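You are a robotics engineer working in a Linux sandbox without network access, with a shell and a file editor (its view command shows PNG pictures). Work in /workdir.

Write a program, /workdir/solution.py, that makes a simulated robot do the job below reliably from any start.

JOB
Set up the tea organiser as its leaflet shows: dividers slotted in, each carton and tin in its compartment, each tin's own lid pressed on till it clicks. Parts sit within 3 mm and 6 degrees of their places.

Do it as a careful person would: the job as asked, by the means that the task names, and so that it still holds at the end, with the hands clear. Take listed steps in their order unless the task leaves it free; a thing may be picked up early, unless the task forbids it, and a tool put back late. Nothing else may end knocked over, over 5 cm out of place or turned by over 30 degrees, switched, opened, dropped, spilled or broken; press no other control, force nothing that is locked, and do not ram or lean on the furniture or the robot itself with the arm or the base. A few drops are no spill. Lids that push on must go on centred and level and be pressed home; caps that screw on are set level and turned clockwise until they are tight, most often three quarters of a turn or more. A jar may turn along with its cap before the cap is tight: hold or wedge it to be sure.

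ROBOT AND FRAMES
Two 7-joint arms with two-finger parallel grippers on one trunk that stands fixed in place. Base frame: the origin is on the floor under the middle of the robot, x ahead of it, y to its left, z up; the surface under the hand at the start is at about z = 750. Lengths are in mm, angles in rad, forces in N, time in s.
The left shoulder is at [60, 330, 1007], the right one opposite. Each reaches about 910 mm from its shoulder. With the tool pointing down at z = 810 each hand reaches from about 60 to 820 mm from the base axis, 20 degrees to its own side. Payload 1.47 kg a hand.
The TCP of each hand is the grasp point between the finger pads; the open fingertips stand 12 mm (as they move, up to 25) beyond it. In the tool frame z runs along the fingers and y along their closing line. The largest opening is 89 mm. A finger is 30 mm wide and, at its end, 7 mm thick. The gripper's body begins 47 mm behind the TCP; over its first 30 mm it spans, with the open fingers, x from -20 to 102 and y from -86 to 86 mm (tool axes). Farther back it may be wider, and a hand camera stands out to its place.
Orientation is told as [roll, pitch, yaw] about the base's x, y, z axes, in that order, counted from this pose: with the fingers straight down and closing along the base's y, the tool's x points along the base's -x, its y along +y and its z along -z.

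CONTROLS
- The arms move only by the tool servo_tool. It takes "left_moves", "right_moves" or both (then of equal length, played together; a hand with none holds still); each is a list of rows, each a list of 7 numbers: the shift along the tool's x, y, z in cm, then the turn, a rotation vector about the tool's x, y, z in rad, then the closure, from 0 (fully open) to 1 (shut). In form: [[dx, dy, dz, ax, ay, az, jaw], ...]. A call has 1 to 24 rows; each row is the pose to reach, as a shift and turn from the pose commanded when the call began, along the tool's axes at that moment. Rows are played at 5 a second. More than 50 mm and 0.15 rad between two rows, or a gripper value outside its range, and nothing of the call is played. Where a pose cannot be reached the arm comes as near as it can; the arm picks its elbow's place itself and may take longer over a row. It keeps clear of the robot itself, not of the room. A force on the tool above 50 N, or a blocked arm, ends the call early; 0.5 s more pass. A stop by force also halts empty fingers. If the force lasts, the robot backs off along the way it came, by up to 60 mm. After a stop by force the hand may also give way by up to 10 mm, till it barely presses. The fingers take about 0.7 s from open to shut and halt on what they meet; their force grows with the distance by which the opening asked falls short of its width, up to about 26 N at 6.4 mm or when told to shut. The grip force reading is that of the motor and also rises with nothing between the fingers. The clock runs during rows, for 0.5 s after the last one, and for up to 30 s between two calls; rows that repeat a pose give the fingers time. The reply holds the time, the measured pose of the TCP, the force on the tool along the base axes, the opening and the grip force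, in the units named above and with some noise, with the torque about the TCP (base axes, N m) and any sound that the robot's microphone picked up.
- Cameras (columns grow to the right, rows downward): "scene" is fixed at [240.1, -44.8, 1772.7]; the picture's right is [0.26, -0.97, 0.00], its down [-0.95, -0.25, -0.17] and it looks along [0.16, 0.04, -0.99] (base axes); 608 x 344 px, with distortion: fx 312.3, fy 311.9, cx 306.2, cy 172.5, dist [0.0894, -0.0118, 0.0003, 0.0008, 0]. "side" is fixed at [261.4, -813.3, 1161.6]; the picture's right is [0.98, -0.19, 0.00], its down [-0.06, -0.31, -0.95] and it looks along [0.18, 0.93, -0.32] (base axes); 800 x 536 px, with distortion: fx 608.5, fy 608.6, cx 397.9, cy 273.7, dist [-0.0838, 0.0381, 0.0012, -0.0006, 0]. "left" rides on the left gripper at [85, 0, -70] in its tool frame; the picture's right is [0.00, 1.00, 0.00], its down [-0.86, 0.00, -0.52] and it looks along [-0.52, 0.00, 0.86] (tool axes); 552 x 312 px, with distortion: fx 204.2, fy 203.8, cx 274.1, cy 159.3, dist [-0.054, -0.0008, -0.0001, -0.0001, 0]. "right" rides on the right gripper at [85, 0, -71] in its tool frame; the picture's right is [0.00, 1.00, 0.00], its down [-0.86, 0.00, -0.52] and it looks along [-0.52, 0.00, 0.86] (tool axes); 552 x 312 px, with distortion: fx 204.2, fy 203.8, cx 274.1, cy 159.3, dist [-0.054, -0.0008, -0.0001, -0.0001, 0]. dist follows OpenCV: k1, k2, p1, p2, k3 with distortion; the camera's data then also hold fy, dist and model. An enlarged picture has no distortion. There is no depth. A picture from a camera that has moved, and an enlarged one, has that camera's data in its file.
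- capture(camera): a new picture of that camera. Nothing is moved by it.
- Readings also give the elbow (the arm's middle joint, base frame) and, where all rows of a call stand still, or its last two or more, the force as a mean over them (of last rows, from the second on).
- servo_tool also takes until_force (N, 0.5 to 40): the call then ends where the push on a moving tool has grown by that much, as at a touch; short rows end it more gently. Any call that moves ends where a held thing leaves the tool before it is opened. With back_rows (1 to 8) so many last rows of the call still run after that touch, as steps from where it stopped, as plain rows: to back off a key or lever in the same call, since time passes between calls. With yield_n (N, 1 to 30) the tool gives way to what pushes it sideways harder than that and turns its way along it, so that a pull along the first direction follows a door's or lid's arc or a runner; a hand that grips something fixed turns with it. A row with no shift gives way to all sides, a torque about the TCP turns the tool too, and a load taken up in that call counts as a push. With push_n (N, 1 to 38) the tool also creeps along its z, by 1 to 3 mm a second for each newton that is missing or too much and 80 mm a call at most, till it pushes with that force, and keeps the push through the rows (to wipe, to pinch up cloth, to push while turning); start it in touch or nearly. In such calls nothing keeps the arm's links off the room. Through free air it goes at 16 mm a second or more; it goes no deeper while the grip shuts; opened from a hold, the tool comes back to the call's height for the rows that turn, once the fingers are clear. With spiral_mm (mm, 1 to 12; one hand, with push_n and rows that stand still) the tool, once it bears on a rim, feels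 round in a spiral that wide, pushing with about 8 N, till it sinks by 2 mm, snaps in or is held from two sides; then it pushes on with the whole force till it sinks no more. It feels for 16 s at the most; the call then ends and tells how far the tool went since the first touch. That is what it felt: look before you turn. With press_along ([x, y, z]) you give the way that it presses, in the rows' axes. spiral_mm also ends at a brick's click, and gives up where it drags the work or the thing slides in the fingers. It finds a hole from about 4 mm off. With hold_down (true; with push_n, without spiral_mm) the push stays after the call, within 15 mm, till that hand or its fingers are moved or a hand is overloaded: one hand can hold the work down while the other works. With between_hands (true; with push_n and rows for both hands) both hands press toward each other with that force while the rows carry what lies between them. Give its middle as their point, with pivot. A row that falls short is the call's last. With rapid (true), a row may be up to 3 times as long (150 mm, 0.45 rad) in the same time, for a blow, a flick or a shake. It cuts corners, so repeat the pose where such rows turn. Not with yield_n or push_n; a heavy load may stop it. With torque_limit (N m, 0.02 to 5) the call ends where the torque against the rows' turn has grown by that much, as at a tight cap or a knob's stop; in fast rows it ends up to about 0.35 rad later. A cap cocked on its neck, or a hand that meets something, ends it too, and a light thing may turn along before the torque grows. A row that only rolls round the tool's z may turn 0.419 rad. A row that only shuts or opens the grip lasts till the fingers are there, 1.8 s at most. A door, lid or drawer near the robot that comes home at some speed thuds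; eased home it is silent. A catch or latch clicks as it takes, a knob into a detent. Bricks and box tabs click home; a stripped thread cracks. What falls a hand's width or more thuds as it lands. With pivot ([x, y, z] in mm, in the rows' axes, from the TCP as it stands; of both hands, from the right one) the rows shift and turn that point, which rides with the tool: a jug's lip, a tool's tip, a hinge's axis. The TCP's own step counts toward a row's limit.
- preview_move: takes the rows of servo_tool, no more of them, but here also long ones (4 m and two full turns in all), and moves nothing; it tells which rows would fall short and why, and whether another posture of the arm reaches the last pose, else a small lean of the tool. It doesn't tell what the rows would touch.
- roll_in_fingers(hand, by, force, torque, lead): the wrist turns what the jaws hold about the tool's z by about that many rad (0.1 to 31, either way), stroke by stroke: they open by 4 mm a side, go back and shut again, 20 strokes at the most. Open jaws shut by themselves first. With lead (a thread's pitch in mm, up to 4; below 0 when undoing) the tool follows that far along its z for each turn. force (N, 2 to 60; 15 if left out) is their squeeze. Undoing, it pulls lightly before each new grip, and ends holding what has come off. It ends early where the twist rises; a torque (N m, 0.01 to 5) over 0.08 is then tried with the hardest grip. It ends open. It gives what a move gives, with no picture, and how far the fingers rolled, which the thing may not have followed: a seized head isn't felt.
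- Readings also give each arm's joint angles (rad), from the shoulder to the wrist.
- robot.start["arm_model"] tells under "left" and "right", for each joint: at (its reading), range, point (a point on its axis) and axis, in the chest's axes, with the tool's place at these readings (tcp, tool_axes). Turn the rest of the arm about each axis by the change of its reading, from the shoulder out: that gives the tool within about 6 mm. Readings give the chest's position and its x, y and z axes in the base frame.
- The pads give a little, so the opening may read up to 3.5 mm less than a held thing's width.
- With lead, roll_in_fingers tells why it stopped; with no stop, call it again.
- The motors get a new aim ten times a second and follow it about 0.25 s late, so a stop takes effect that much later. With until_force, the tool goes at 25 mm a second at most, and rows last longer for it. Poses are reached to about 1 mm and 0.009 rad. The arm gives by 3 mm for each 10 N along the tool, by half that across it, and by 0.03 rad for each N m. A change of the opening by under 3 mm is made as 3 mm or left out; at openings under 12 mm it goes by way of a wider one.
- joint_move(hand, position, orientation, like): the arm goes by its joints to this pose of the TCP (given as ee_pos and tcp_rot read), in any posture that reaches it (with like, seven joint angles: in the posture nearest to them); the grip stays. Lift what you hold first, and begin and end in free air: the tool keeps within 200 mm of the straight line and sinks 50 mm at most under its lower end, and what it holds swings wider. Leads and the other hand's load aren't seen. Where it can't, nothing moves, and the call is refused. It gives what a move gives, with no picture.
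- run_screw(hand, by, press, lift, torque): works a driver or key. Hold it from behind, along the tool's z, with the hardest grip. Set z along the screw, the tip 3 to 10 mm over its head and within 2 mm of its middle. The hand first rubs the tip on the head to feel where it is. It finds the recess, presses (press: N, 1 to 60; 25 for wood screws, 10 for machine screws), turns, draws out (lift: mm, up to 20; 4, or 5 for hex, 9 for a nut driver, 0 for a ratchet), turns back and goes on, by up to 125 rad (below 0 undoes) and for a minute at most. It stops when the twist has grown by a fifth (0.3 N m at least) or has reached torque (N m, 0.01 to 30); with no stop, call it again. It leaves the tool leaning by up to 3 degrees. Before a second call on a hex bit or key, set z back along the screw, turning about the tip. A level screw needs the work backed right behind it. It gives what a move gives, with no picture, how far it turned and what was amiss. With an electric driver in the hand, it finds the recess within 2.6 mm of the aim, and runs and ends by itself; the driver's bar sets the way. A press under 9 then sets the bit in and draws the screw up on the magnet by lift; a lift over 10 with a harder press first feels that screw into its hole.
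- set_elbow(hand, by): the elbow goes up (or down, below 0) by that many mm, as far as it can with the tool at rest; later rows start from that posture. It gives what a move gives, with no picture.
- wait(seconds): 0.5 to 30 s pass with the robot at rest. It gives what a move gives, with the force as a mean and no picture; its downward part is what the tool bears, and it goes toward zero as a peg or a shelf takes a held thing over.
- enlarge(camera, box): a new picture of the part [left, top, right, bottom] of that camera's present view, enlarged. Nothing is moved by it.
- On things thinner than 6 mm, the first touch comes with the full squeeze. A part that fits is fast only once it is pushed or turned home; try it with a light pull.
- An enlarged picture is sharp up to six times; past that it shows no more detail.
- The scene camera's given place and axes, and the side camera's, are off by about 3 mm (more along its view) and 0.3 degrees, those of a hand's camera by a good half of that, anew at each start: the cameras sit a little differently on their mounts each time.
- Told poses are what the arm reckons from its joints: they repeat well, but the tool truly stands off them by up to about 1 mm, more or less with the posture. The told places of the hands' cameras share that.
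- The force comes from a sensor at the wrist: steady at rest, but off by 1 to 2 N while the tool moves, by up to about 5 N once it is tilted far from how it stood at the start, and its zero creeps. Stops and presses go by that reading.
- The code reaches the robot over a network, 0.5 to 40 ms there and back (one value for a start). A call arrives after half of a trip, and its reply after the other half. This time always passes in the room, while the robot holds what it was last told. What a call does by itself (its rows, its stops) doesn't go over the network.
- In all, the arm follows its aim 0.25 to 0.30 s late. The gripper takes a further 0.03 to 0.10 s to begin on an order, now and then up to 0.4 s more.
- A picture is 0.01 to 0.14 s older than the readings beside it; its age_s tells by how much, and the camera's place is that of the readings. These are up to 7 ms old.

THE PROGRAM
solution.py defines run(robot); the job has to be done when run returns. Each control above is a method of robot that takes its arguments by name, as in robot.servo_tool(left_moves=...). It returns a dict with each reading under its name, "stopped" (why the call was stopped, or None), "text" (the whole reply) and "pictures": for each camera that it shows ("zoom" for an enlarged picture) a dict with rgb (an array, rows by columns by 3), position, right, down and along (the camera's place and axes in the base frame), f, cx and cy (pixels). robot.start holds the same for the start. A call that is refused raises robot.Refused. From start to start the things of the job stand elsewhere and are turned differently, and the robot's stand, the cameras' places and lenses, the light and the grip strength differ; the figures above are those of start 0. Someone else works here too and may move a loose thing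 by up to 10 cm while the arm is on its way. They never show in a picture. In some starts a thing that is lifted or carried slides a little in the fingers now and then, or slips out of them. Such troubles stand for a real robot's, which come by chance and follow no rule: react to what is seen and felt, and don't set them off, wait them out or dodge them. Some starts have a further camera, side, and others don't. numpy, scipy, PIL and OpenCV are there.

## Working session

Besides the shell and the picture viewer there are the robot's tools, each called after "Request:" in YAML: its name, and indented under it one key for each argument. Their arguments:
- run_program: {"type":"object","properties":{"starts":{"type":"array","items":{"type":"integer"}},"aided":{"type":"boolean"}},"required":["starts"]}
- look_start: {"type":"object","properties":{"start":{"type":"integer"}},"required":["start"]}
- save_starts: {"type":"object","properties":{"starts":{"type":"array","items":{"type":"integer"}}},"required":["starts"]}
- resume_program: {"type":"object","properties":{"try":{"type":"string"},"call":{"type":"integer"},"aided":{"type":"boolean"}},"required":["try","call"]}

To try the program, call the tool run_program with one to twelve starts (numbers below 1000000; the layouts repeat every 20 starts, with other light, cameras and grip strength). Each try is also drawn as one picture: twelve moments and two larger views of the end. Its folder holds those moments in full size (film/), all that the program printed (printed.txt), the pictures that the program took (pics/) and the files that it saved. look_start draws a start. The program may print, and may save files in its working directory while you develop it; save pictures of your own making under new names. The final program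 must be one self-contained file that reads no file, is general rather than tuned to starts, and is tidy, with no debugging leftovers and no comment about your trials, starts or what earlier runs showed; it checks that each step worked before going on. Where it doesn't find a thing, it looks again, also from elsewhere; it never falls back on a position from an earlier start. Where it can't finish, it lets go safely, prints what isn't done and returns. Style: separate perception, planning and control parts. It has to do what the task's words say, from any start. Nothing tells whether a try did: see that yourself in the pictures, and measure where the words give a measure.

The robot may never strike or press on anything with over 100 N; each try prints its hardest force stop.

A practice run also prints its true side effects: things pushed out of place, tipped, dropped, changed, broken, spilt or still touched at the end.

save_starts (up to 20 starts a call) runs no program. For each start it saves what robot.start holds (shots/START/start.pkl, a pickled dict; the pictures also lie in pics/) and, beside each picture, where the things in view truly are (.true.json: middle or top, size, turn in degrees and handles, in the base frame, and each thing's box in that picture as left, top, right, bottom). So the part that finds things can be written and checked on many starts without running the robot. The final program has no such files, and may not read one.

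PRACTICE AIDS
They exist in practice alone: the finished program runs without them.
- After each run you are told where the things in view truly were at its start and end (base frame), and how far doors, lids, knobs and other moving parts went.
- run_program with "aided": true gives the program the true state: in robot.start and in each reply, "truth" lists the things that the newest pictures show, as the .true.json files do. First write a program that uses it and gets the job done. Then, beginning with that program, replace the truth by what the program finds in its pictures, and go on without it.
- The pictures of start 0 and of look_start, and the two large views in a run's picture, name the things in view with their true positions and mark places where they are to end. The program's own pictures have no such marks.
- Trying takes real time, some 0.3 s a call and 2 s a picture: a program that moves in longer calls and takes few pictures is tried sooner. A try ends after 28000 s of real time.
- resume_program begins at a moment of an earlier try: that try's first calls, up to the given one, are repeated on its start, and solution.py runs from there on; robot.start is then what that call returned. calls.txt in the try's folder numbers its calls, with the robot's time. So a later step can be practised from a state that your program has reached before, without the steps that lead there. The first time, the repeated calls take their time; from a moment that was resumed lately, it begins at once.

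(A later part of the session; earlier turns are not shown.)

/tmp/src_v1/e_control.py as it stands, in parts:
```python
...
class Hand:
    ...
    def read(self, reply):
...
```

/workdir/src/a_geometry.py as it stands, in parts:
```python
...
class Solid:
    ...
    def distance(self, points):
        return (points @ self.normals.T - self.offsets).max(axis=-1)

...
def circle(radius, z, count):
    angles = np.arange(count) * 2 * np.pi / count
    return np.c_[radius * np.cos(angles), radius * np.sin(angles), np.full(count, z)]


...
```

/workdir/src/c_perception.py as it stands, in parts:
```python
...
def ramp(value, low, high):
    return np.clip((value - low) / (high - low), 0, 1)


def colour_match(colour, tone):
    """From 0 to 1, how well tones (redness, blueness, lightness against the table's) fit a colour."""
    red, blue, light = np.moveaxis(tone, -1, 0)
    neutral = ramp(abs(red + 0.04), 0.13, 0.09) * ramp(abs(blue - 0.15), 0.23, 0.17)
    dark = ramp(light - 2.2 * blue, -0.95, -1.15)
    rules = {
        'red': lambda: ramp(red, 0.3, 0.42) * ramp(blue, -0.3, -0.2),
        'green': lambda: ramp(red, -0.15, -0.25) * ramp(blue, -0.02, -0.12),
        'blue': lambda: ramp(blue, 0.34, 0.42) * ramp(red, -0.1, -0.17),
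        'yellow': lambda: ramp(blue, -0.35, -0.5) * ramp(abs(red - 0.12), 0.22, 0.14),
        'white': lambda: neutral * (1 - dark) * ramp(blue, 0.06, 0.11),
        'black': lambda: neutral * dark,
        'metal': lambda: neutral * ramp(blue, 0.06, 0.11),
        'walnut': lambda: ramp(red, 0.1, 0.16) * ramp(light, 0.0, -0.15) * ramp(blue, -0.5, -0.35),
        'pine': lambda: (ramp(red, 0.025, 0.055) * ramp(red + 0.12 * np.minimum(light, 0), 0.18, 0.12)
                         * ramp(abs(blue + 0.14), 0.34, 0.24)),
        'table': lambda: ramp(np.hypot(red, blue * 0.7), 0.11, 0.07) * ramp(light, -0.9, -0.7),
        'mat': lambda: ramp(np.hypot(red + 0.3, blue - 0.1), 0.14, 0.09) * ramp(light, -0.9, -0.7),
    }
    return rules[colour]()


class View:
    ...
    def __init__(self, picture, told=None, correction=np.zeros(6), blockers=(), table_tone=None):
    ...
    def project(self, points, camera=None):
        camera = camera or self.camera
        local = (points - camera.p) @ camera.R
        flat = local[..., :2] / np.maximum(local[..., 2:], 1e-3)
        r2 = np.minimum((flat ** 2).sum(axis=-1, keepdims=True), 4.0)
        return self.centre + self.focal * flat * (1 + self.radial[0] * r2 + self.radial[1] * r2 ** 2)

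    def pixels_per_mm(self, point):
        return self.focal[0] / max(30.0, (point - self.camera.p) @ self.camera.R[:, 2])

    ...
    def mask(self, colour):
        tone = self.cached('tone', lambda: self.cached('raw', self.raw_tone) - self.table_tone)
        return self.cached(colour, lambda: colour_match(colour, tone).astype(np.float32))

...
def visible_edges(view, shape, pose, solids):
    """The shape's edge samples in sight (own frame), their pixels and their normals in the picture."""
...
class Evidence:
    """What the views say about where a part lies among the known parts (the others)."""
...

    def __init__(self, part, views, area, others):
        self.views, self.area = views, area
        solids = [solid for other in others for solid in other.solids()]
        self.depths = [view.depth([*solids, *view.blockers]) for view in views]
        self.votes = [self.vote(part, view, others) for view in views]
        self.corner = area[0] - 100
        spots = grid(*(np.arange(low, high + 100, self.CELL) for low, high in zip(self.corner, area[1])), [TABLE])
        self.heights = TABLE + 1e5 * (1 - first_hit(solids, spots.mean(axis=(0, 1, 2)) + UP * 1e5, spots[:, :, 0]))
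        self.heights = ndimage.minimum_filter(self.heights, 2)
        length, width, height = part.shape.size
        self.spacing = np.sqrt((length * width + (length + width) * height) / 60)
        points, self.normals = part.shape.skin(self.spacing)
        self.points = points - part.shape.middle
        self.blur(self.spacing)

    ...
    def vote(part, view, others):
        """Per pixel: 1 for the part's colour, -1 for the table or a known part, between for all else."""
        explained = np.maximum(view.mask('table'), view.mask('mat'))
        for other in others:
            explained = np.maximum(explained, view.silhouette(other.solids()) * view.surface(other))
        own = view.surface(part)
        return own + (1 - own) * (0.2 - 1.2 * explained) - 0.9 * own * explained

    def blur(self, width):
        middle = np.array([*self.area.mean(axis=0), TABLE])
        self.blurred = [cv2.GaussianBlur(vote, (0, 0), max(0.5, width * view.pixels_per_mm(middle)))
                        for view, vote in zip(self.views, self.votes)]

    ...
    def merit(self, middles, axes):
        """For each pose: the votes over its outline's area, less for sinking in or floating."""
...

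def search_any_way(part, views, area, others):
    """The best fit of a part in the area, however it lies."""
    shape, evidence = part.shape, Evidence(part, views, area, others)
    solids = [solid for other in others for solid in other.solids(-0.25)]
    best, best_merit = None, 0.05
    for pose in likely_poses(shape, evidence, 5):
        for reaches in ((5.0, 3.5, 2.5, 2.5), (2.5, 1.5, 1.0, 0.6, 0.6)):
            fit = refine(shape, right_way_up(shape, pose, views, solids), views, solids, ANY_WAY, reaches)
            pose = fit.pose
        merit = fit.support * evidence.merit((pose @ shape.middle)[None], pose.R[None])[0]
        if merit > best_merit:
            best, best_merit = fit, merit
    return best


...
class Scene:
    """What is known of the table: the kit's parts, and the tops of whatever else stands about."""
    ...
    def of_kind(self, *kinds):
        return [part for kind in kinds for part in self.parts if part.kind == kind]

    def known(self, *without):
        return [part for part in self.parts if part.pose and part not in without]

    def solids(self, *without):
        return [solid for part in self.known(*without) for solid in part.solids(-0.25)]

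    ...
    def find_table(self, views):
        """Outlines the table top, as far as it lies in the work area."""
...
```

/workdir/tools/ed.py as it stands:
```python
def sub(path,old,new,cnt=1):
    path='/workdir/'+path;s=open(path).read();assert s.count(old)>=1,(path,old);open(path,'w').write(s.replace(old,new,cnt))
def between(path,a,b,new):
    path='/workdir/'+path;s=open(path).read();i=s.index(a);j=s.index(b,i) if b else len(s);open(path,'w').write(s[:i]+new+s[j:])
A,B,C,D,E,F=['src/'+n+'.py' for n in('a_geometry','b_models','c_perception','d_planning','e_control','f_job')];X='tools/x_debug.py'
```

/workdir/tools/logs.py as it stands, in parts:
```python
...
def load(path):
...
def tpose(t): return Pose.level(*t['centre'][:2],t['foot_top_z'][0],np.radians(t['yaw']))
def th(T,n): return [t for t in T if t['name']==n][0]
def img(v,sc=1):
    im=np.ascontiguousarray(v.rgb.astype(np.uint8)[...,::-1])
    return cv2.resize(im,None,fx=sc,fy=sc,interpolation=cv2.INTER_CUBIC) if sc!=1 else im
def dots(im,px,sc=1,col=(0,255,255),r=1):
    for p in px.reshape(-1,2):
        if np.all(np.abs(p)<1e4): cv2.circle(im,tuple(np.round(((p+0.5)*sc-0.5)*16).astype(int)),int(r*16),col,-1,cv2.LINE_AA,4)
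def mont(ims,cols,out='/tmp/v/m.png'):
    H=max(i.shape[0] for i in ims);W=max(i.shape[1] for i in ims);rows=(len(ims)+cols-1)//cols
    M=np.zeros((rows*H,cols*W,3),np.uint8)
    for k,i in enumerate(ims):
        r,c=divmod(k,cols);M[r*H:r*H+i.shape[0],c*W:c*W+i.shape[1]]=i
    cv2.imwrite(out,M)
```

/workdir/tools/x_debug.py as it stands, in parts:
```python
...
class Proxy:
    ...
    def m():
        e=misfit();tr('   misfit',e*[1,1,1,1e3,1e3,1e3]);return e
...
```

```bash
cd /workdir && cat > tools/t_any.py <<'E'
import sys,time;sys.path.insert(0,'/workdir/tools')
from logs import *
def scene_from_truth(T,skip=None):
    """parts at their true (level) poses"""
    S=Scene();out=[]
    for t in T:
        n=t['name']
        if t is skip: continue
        if n=='tea organiser': p=S.organiser
        elif n=='divider stand': p=S.stand
        elif n=='long divider': p=S.of_kind('divider')[0]
        elif n=='short divider': p=[q for q in S.of_kind('divider')[1:] if q.pose is None][0]
        else:
            c=[q for q in S.parts[5:] if q.name.split()[0] in n and n.endswith(q.kind)]
            if not c: continue
            p=c[0]
        p.pose=tpose(t)
    return S
def show(views,shape,pose,solids=(),half=120):
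    ims=[]
    for v in views:
        c=v.project(pose@shape.middle);r=int(half*v.pixels_per_mm(pose.p));sc=230/r
        im=img(v,sc);_,px,_=visible_edges(v,shape,pose,solids);dots(im,px,sc,r=0.8)
        im=cv2.copyMakeBorder(im,500,500,500,500,0);x,y=(c*sc+500).astype(int);ims.append(im[y-170:y+170,x-230:x+230])
    return ims
if __name__=='__main__':
    ims=[]
    for d,calls in (('022_start9',(86,88)),('022_start12',(115,117))):
        V,T=load(f'runs/{d}/log.pkl');vs=[v for v in V if v.call in calls]
        Tn=vs[-1].truth
        T2={t['name']+str(i):t for i,t in enumerate(Tn)}
        sh=[t for t in Tn if t['name']=='short divider'];print([(t['centre'],t['yaw'],t['tilt']) for t in sh])
        lost=min(sh,key=lambda t:np.linalg.norm(np.array(t['centre'][:2])-th(Tn,'divider stand')['centre'][:2]+0*1)) if '12' in d else max(sh,key=lambda t:0)
        for lost in sh:
            if np.linalg.norm(np.array(lost['centre'][:2])-th(Tn,'divider stand')['centre'][:2])>80: continue
            S=scene_from_truth(Tn,lost);part=[q for q in S.of_kind('divider') if q.pose is None][0]
            t0=time.time();c=np.array(lost['centre'][:2])+(20,-15)
            fit=search_any_way(part,vs,c+[[-130],[130]],S.known())
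            print(d,lost['centre'],lost['yaw'],'->',fit and (fit.pose@part.shape.middle,np.degrees(fit.pose.yaw),fit.pose.R[2],fit.support,fit.count),'%.1fs'%(time.time()-t0))
            if fit: ims+=show(vs,part.shape,fit.pose,S.solids())
    mont(ims,2)
E
python3 tools/t_any.py
```

```text
[([257.0, -44.0, 772.0], -81.0, 0), ([297.0, -72.0, 772.0], -81.0, 0)]
022_start9 [257.0, -44.0, 772.0] -81.0 -> (array([182.141, -10.379, 758.629]), np.float64(-87.42837279524687), array([0.023, 0.871, 0.49 ]), np.float64(0.424), 250) 4.9s
022_start9 [297.0, -72.0, 772.0] -81.0 -> (array([182.398, -52.571, 759.767]), np.float64(93.7675751747556), array([-0.032, -0.872,  0.488]), np.float64(0.42738589211618255), 241) 4.5s
[([299.0, -20.0, 783.0], -119.0, 0), ([440.0, -98.0, 774.0], -179.0, 0)]
022_start12 [299.0, -20.0, 783.0] -119.0 -> (array([393.895, -37.63 , 767.446]), np.float64(-179.99650705766223), array([ 0.176, -0.984, -0.003]), np.float64(0.6623376623376623), 154) 4.4s
```

View /tmp/v/m.png

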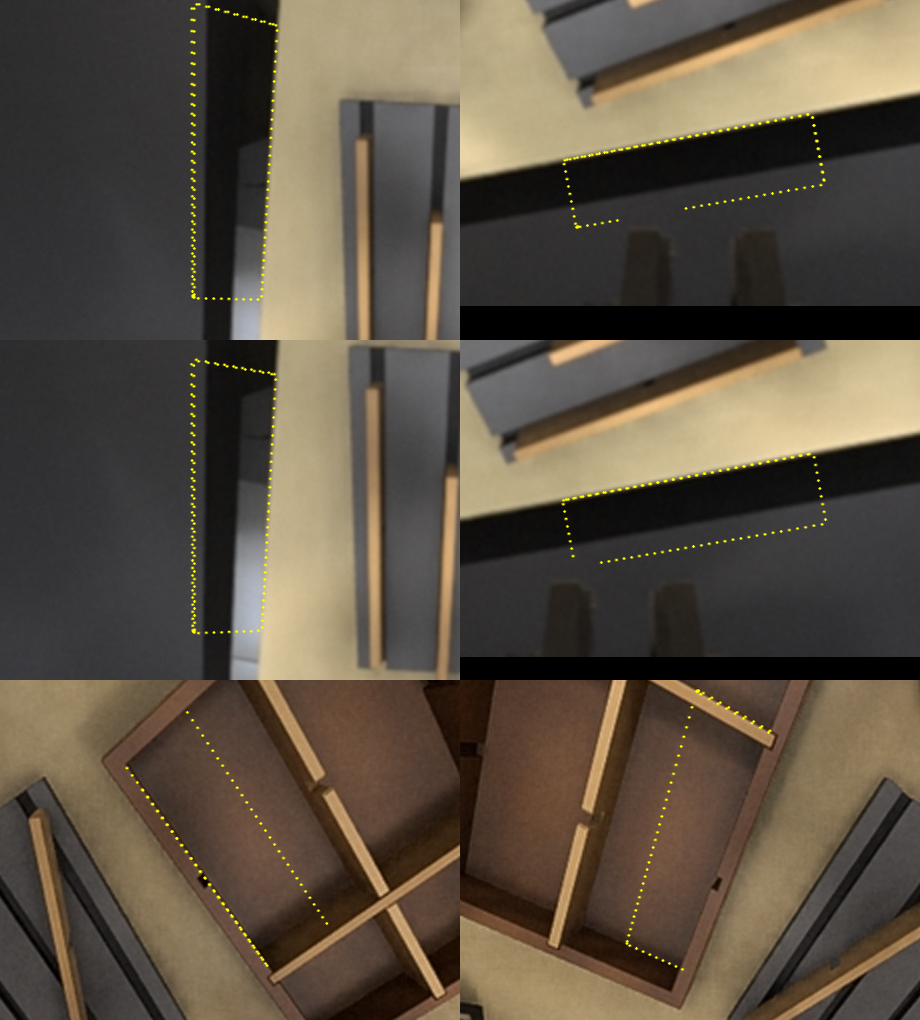

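```bash
cd /workdir && cat > /tmp/t1.py <<'E'
import sys;sys.path.insert(0,'/workdir/tools')
from t_any import *
ims=[]
for d,calls,k in (('022_start9',(86,88),1),('022_start12',(115,117),0)):
    V,T=load(f'runs/{d}/log.pkl');vs=[v for v in V if v.call in calls]
    Tn=vs[-1].truth;lost=[t for t in Tn if t['name']=='short divider'][k]
    S=scene_from_truth(Tn,lost);part=[q for q in S.of_kind('divider') if q.pose is None][0]
    c=np.array(lost['centre'][:2])+(20,-15)
    E=Evidence(part,vs,c+[[-130],[130]],S.known())
    p=tpose(lost)
    for b in (E.spacing,5,2): 
        E.blur(b);print(b,E.merit((p@part.shape.middle)[None],p.R[None]))
    for v,vote in zip(vs,E.votes):
        ims+=[img(v),cv2.cvtColor((127+120*vote).astype(np.uint8),cv2.COLOR_GRAY2BGR),cv2.cvtColor((255*v.mask('pine')).astype(np.uint8),cv2.COLOR_GRAY2BGR)]
ims=[cv2.resize(i,(480,271),interpolation=cv2.INTER_AREA) for i in ims]
mont(ims,3)
E
python3 /tmp/t1.py
```

```text
9.618558450551031 [-0.047]
5 [0.105]
2 [0.26]
9.618558450551031 [-0.001]
5 [0.23]
2 [0.418]
```

View /tmp/v/m.png

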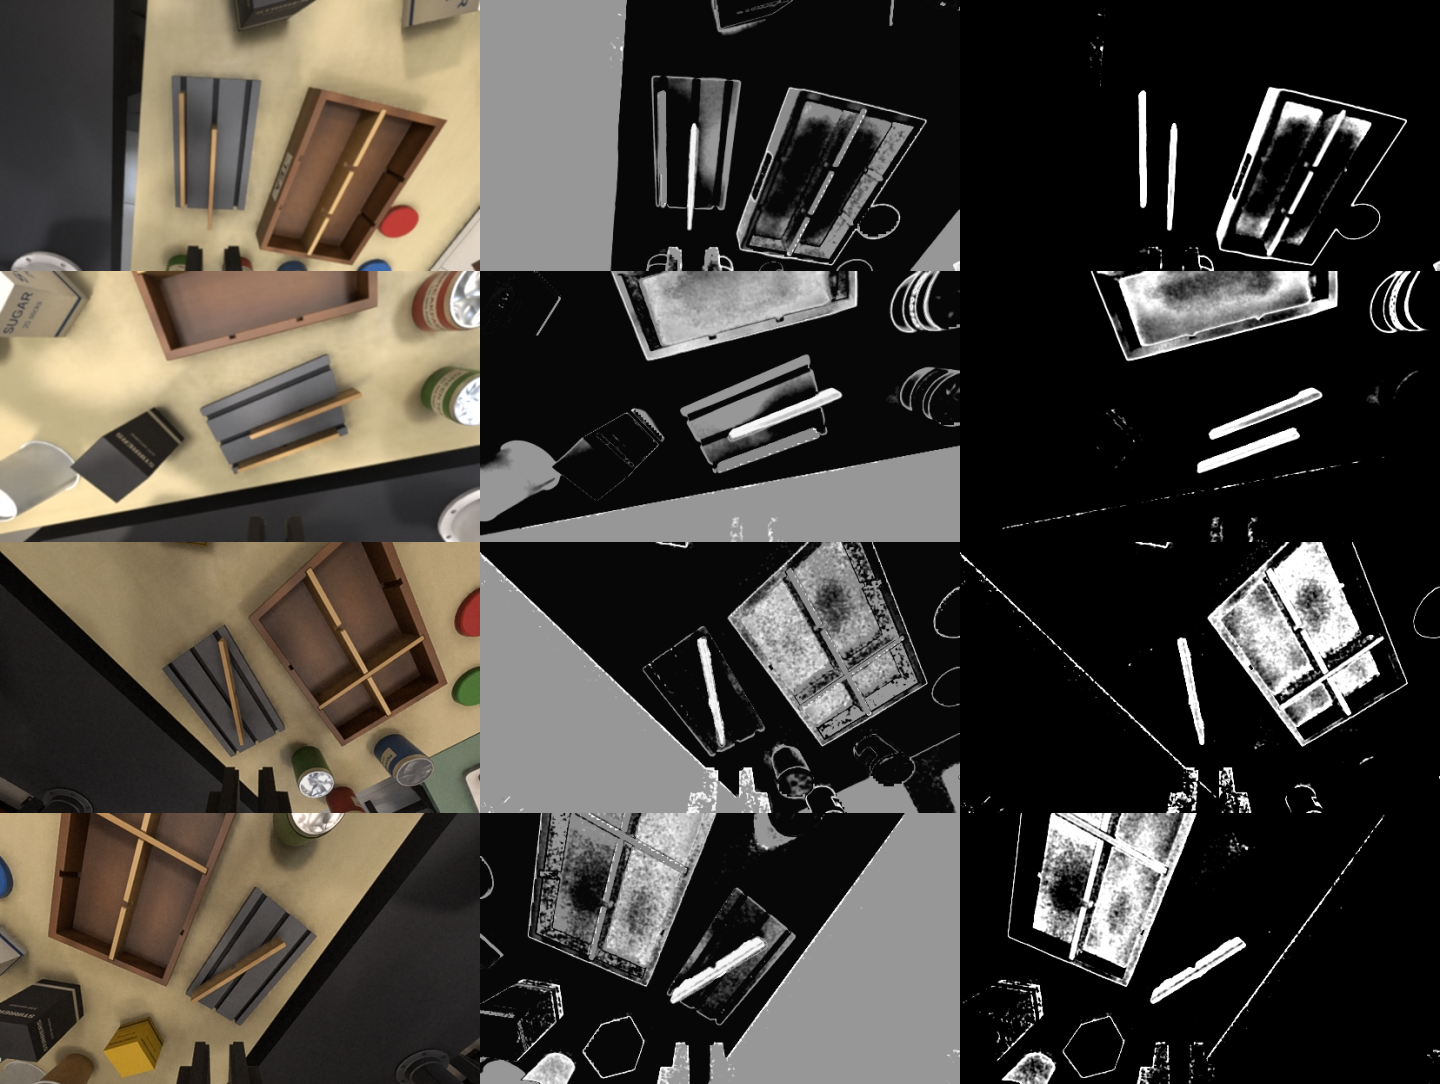

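```bash
cd /workdir && cat tools/t_tones.py; ls -d runs/*/log.pkl | wc -l; du -sh runs
```

```text
import sys,glob;sys.path.insert(0,'/workdir/tools')
from logs import *
from t_survey import tname
data={}
for d in sorted(glob.glob('/workdir/runs/018*')+glob.glob('/workdir/runs/022*')):
    try: V,T=load(d+'/log.pkl')
    except Exception: continue
    S=Scene();used=[]
    for p in S.parts:
        ts=[t for t in T if t['name']==(tname(p) or 'divider stand') and id(t) not in used]
        if ts: p.pose=tpose(ts[0]);used.append(id(ts[0]))
    cups=[Solid.cylinder(t['size'][0]/2+3,0,t['size'][2]+3).placed(tpose(t)) for t in T if 'cup' in t['name']]
    for v in [v for v in V if v.table_tone is not None and v.call<48]:
        tone=v.raw_tone()-v.table_tone
        for p in S.known():
            l,w,h=p.shape.size
            if p.kind=='tin': pts={'side':np.vstack([circle(26.0,z,24) for z in (6,12,20,52,55)]),'label':np.vstack([circle(26.0,z,24) for z in (30,36,42)]),'top':np.vstack([circle(r,62,12) for r in(5,12,18)])}
            elif p.kind=='lid': pts={'top':np.vstack([circle(r,11,12) for r in(5,12,18)]),'side':circle(26.6,5,24)}
            elif p.kind=='organiser': pts={'top':loop_edge(rectangle(99,66.5,42),10)[:,:3],'side':loop_edge(rectangle(103,70.5,20),10)[:,:3]*[1,1,1],'floor':grid(np.linspace(-80,80,7),np.linspace(-50,50,5),[6.]).reshape(-1,3)}
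            else:
                i=np.linspace(-.35,.35,4)
                pts={'top':grid(i*l,i*w*(w>10),[h]).reshape(-1,3),'side':np.vstack([np.vstack([grid(i*l,[-w/2,w/2],[z]).reshape(-1,3),grid([-l/2,l/2],i*w,[z]).reshape(-1,3)][:1+(w>10)]) for z in h*np.array([.2,.35,.5,.65,.8,.9])])}
            for k,q in pts.items():
                P=p.pose@q;eye=v.camera.p
                ok=v.sees(P,[s.placed(p.pose,-.25) for s in p.shape.solids]+[s for o in S.known(p) for s in o.solids(3)]+cups)
                if k in('side','label'):
                    n=q*(1,1,0)/np.array([l,w,1])**(2 if p.shape.symmetry else 1)
                    if p.shape.symmetry: n=(abs(q*(1,1,0))>=np.array([l/2,w/2,1])-.01)*np.sign(q)
                    n=(n/np.linalg.norm(n,axis=1,keepdims=True))@p.pose.R.T;r=eye-P
                    ok&=(n*r).sum(1)/np.linalg.norm(r,axis=1)>0.3
                if ok.any(): data.setdefault((p.colour+' '+p.kind,k),[]).append(v.sample(tone,v.project(P[ok])))
        P=grid(np.arange(330,600,9.),np.arange(-250,200,9.),[750.]).reshape(-1,3)
        ok=v.sees(P,[s for o in S.known() for s in o.solids(6)]+cups)
        if ok.any(): data.setdefault(('table','top'),[]).append(v.sample(tone,v.project(P[ok]))[::6])
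data={k:np.vstack(x) for k,x in data.items()}
pickle.dump(data,open('/tmp/tones.pkl','wb'))
for k,x in data.items(): print(k,len(x),*[np.percentile(x[:,i],[3,20,50,80,97]).round(2) for i in range(3)])
21
1.6G	runs
```

```bash
cd /workdir && python3 tools/t_tones.py > /dev/null; cat > /tmp/t2.py <<'E'
import pickle,numpy as np,cv2
D=pickle.load(open('/tmp/tones.pkl','rb'))
sets=[(('walnut organiser','floor'),(0,0,255)),(('walnut organiser','top'),(0,128,255)),(('walnut organiser','side'),(255,0,255)),(('table','top'),(128,128,128)),(('pine divider','top'),(0,160,0)),(('pine divider','side'),(255,100,0))]
ims=[]
for (a,ra),(b,rb) in (((0,(-.1,.5)),(1,(-.6,.4))),((2,(-2,.5)),(0,(-.1,.5))),((2,(-2,.5)),(1,(-.6,.4)))):
    im=np.full((480,480,3),255,np.uint8)
    for k,c in sets:
        x=D[k];x=x[np.random.permutation(len(x))[:1500]]
        for p in x: cv2.circle(im,(int((p[a]-ra[0])/(ra[1]-ra[0])*480),int(480-(p[b]-rb[0])/(rb[1]-rb[0])*480)),1,c,-1)
    for t in np.arange(-2,.6,.1 if a!=2 else .5):
        u=int((t-ra[0])/(ra[1]-ra[0])*480);cv2.putText(im,'%.1f'%t,(u,475),0,.35,0);cv2.line(im,(u,460),(u,480),0)
    for t in np.arange(-1,.6,.1):
        u=int(480-(t-rb[0])/(rb[1]-rb[0])*480);cv2.putText(im,'%.1f'%t,(2,u),0,.35,0);cv2.line(im,(0,u),(15,u),0)
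    cv2.putText(im,'x=%s y=%s'%('rbl'[a],'rbl'[b]),(200,15),0,.5,0);ims.append(im)
cv2.imwrite('/tmp/v/m.png',np.hstack(ims))
E
python3 /tmp/t2.py
```

```text
(no output)
```

View /tmp/v/m.png

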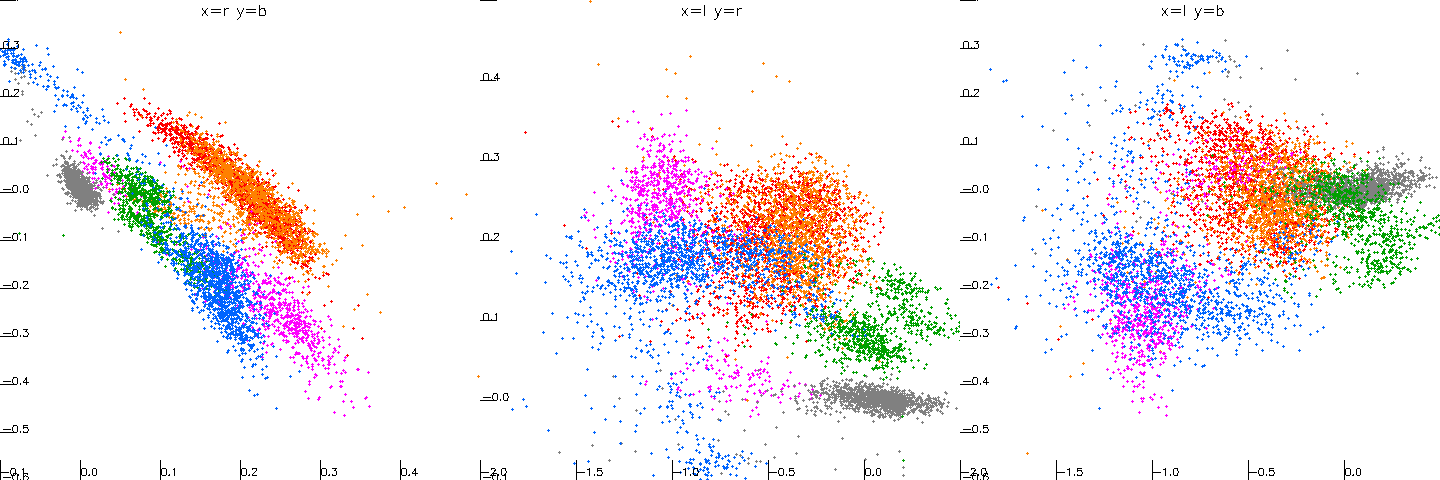

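```bash
cd /workdir/tools && python3 - <<'E'
from ed import *
sub(C,"""    dark = ramp(light - 2.2 * blue, -0.95, -1.15)
""","""    dark = ramp(light - 2.2 * blue, -0.95, -1.15)
    warmth = red + 0.5 * blue                              # the same for a wood in light and in shade
""")
between(C,"        'walnut': lambda","        'table': lambda","""        'walnut': lambda: ramp(abs(warmth - 0.2), 0.115, 0.085) * ramp(abs(blue + 0.12), 0.38, 0.3),
        'pine': lambda: ramp(abs(warmth - 0.072), 0.055, 0.032) * ramp(abs(blue + 0.14), 0.28, 0.2),
""")
sub(C,"def __init__(self, part, views, area, others):","def __init__(self, part, views, area, others, table):")
sub(C,"        self.heights = ndimage.minimum_filter(self.heights, 2)\n","        self.heights = ndimage.minimum_filter(self.heights, 2) - np.maximum(table.distance(spots[:, :, 0]) - 45, 0)\n")
sub(C,"def search_any_way(part, views, area, others):","def search_any_way(part, views, area, others, table):")
sub(C,"Evidence(part, views, area, others)","Evidence(part, views, area, others, table)")
sub(C,"(0.2 - 1.2 * explained)","(-0.1 - 0.9 * explained)")
E
cd .. && python3 - <<'E'
import re
s=open('/workdir/tools/t_any.py').read()
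s=s.replace("S.known())\n            print","S.known(),S.table)\n            print").replace("            t0=time.time()","            S.find_table([v for v in V if v.table_tone is not None and v.call<14]);t0=time.time()")
open('/workdir/tools/t_any.py','w').write(s)
E
python3 tools/t_any.py
```

```text
[([257.0, -44.0, 772.0], -81.0, 0), ([297.0, -72.0, 772.0], -81.0, 0)]
022_start9 [257.0, -44.0, 772.0] -81.0 -> None 4.6s
022_start9 [297.0, -72.0, 772.0] -81.0 -> (array([294.457, -63.368, 772.475]), np.float64(98.9870671928112), array([-0.004,  0.056,  0.998]), np.float64(0.7897196261682243), 214) 4.2s
[([299.0, -20.0, 783.0], -119.0, 0), ([440.0, -98.0, 774.0], -179.0, 0)]
022_start12 [299.0, -20.0, 783.0] -119.0 -> (array([298.554, -19.412, 780.934]), np.float64(60.62736568504365), array([-0.002,  0.   ,  1.   ]), np.float64(0.9356435643564357), 202) 4.4s
```

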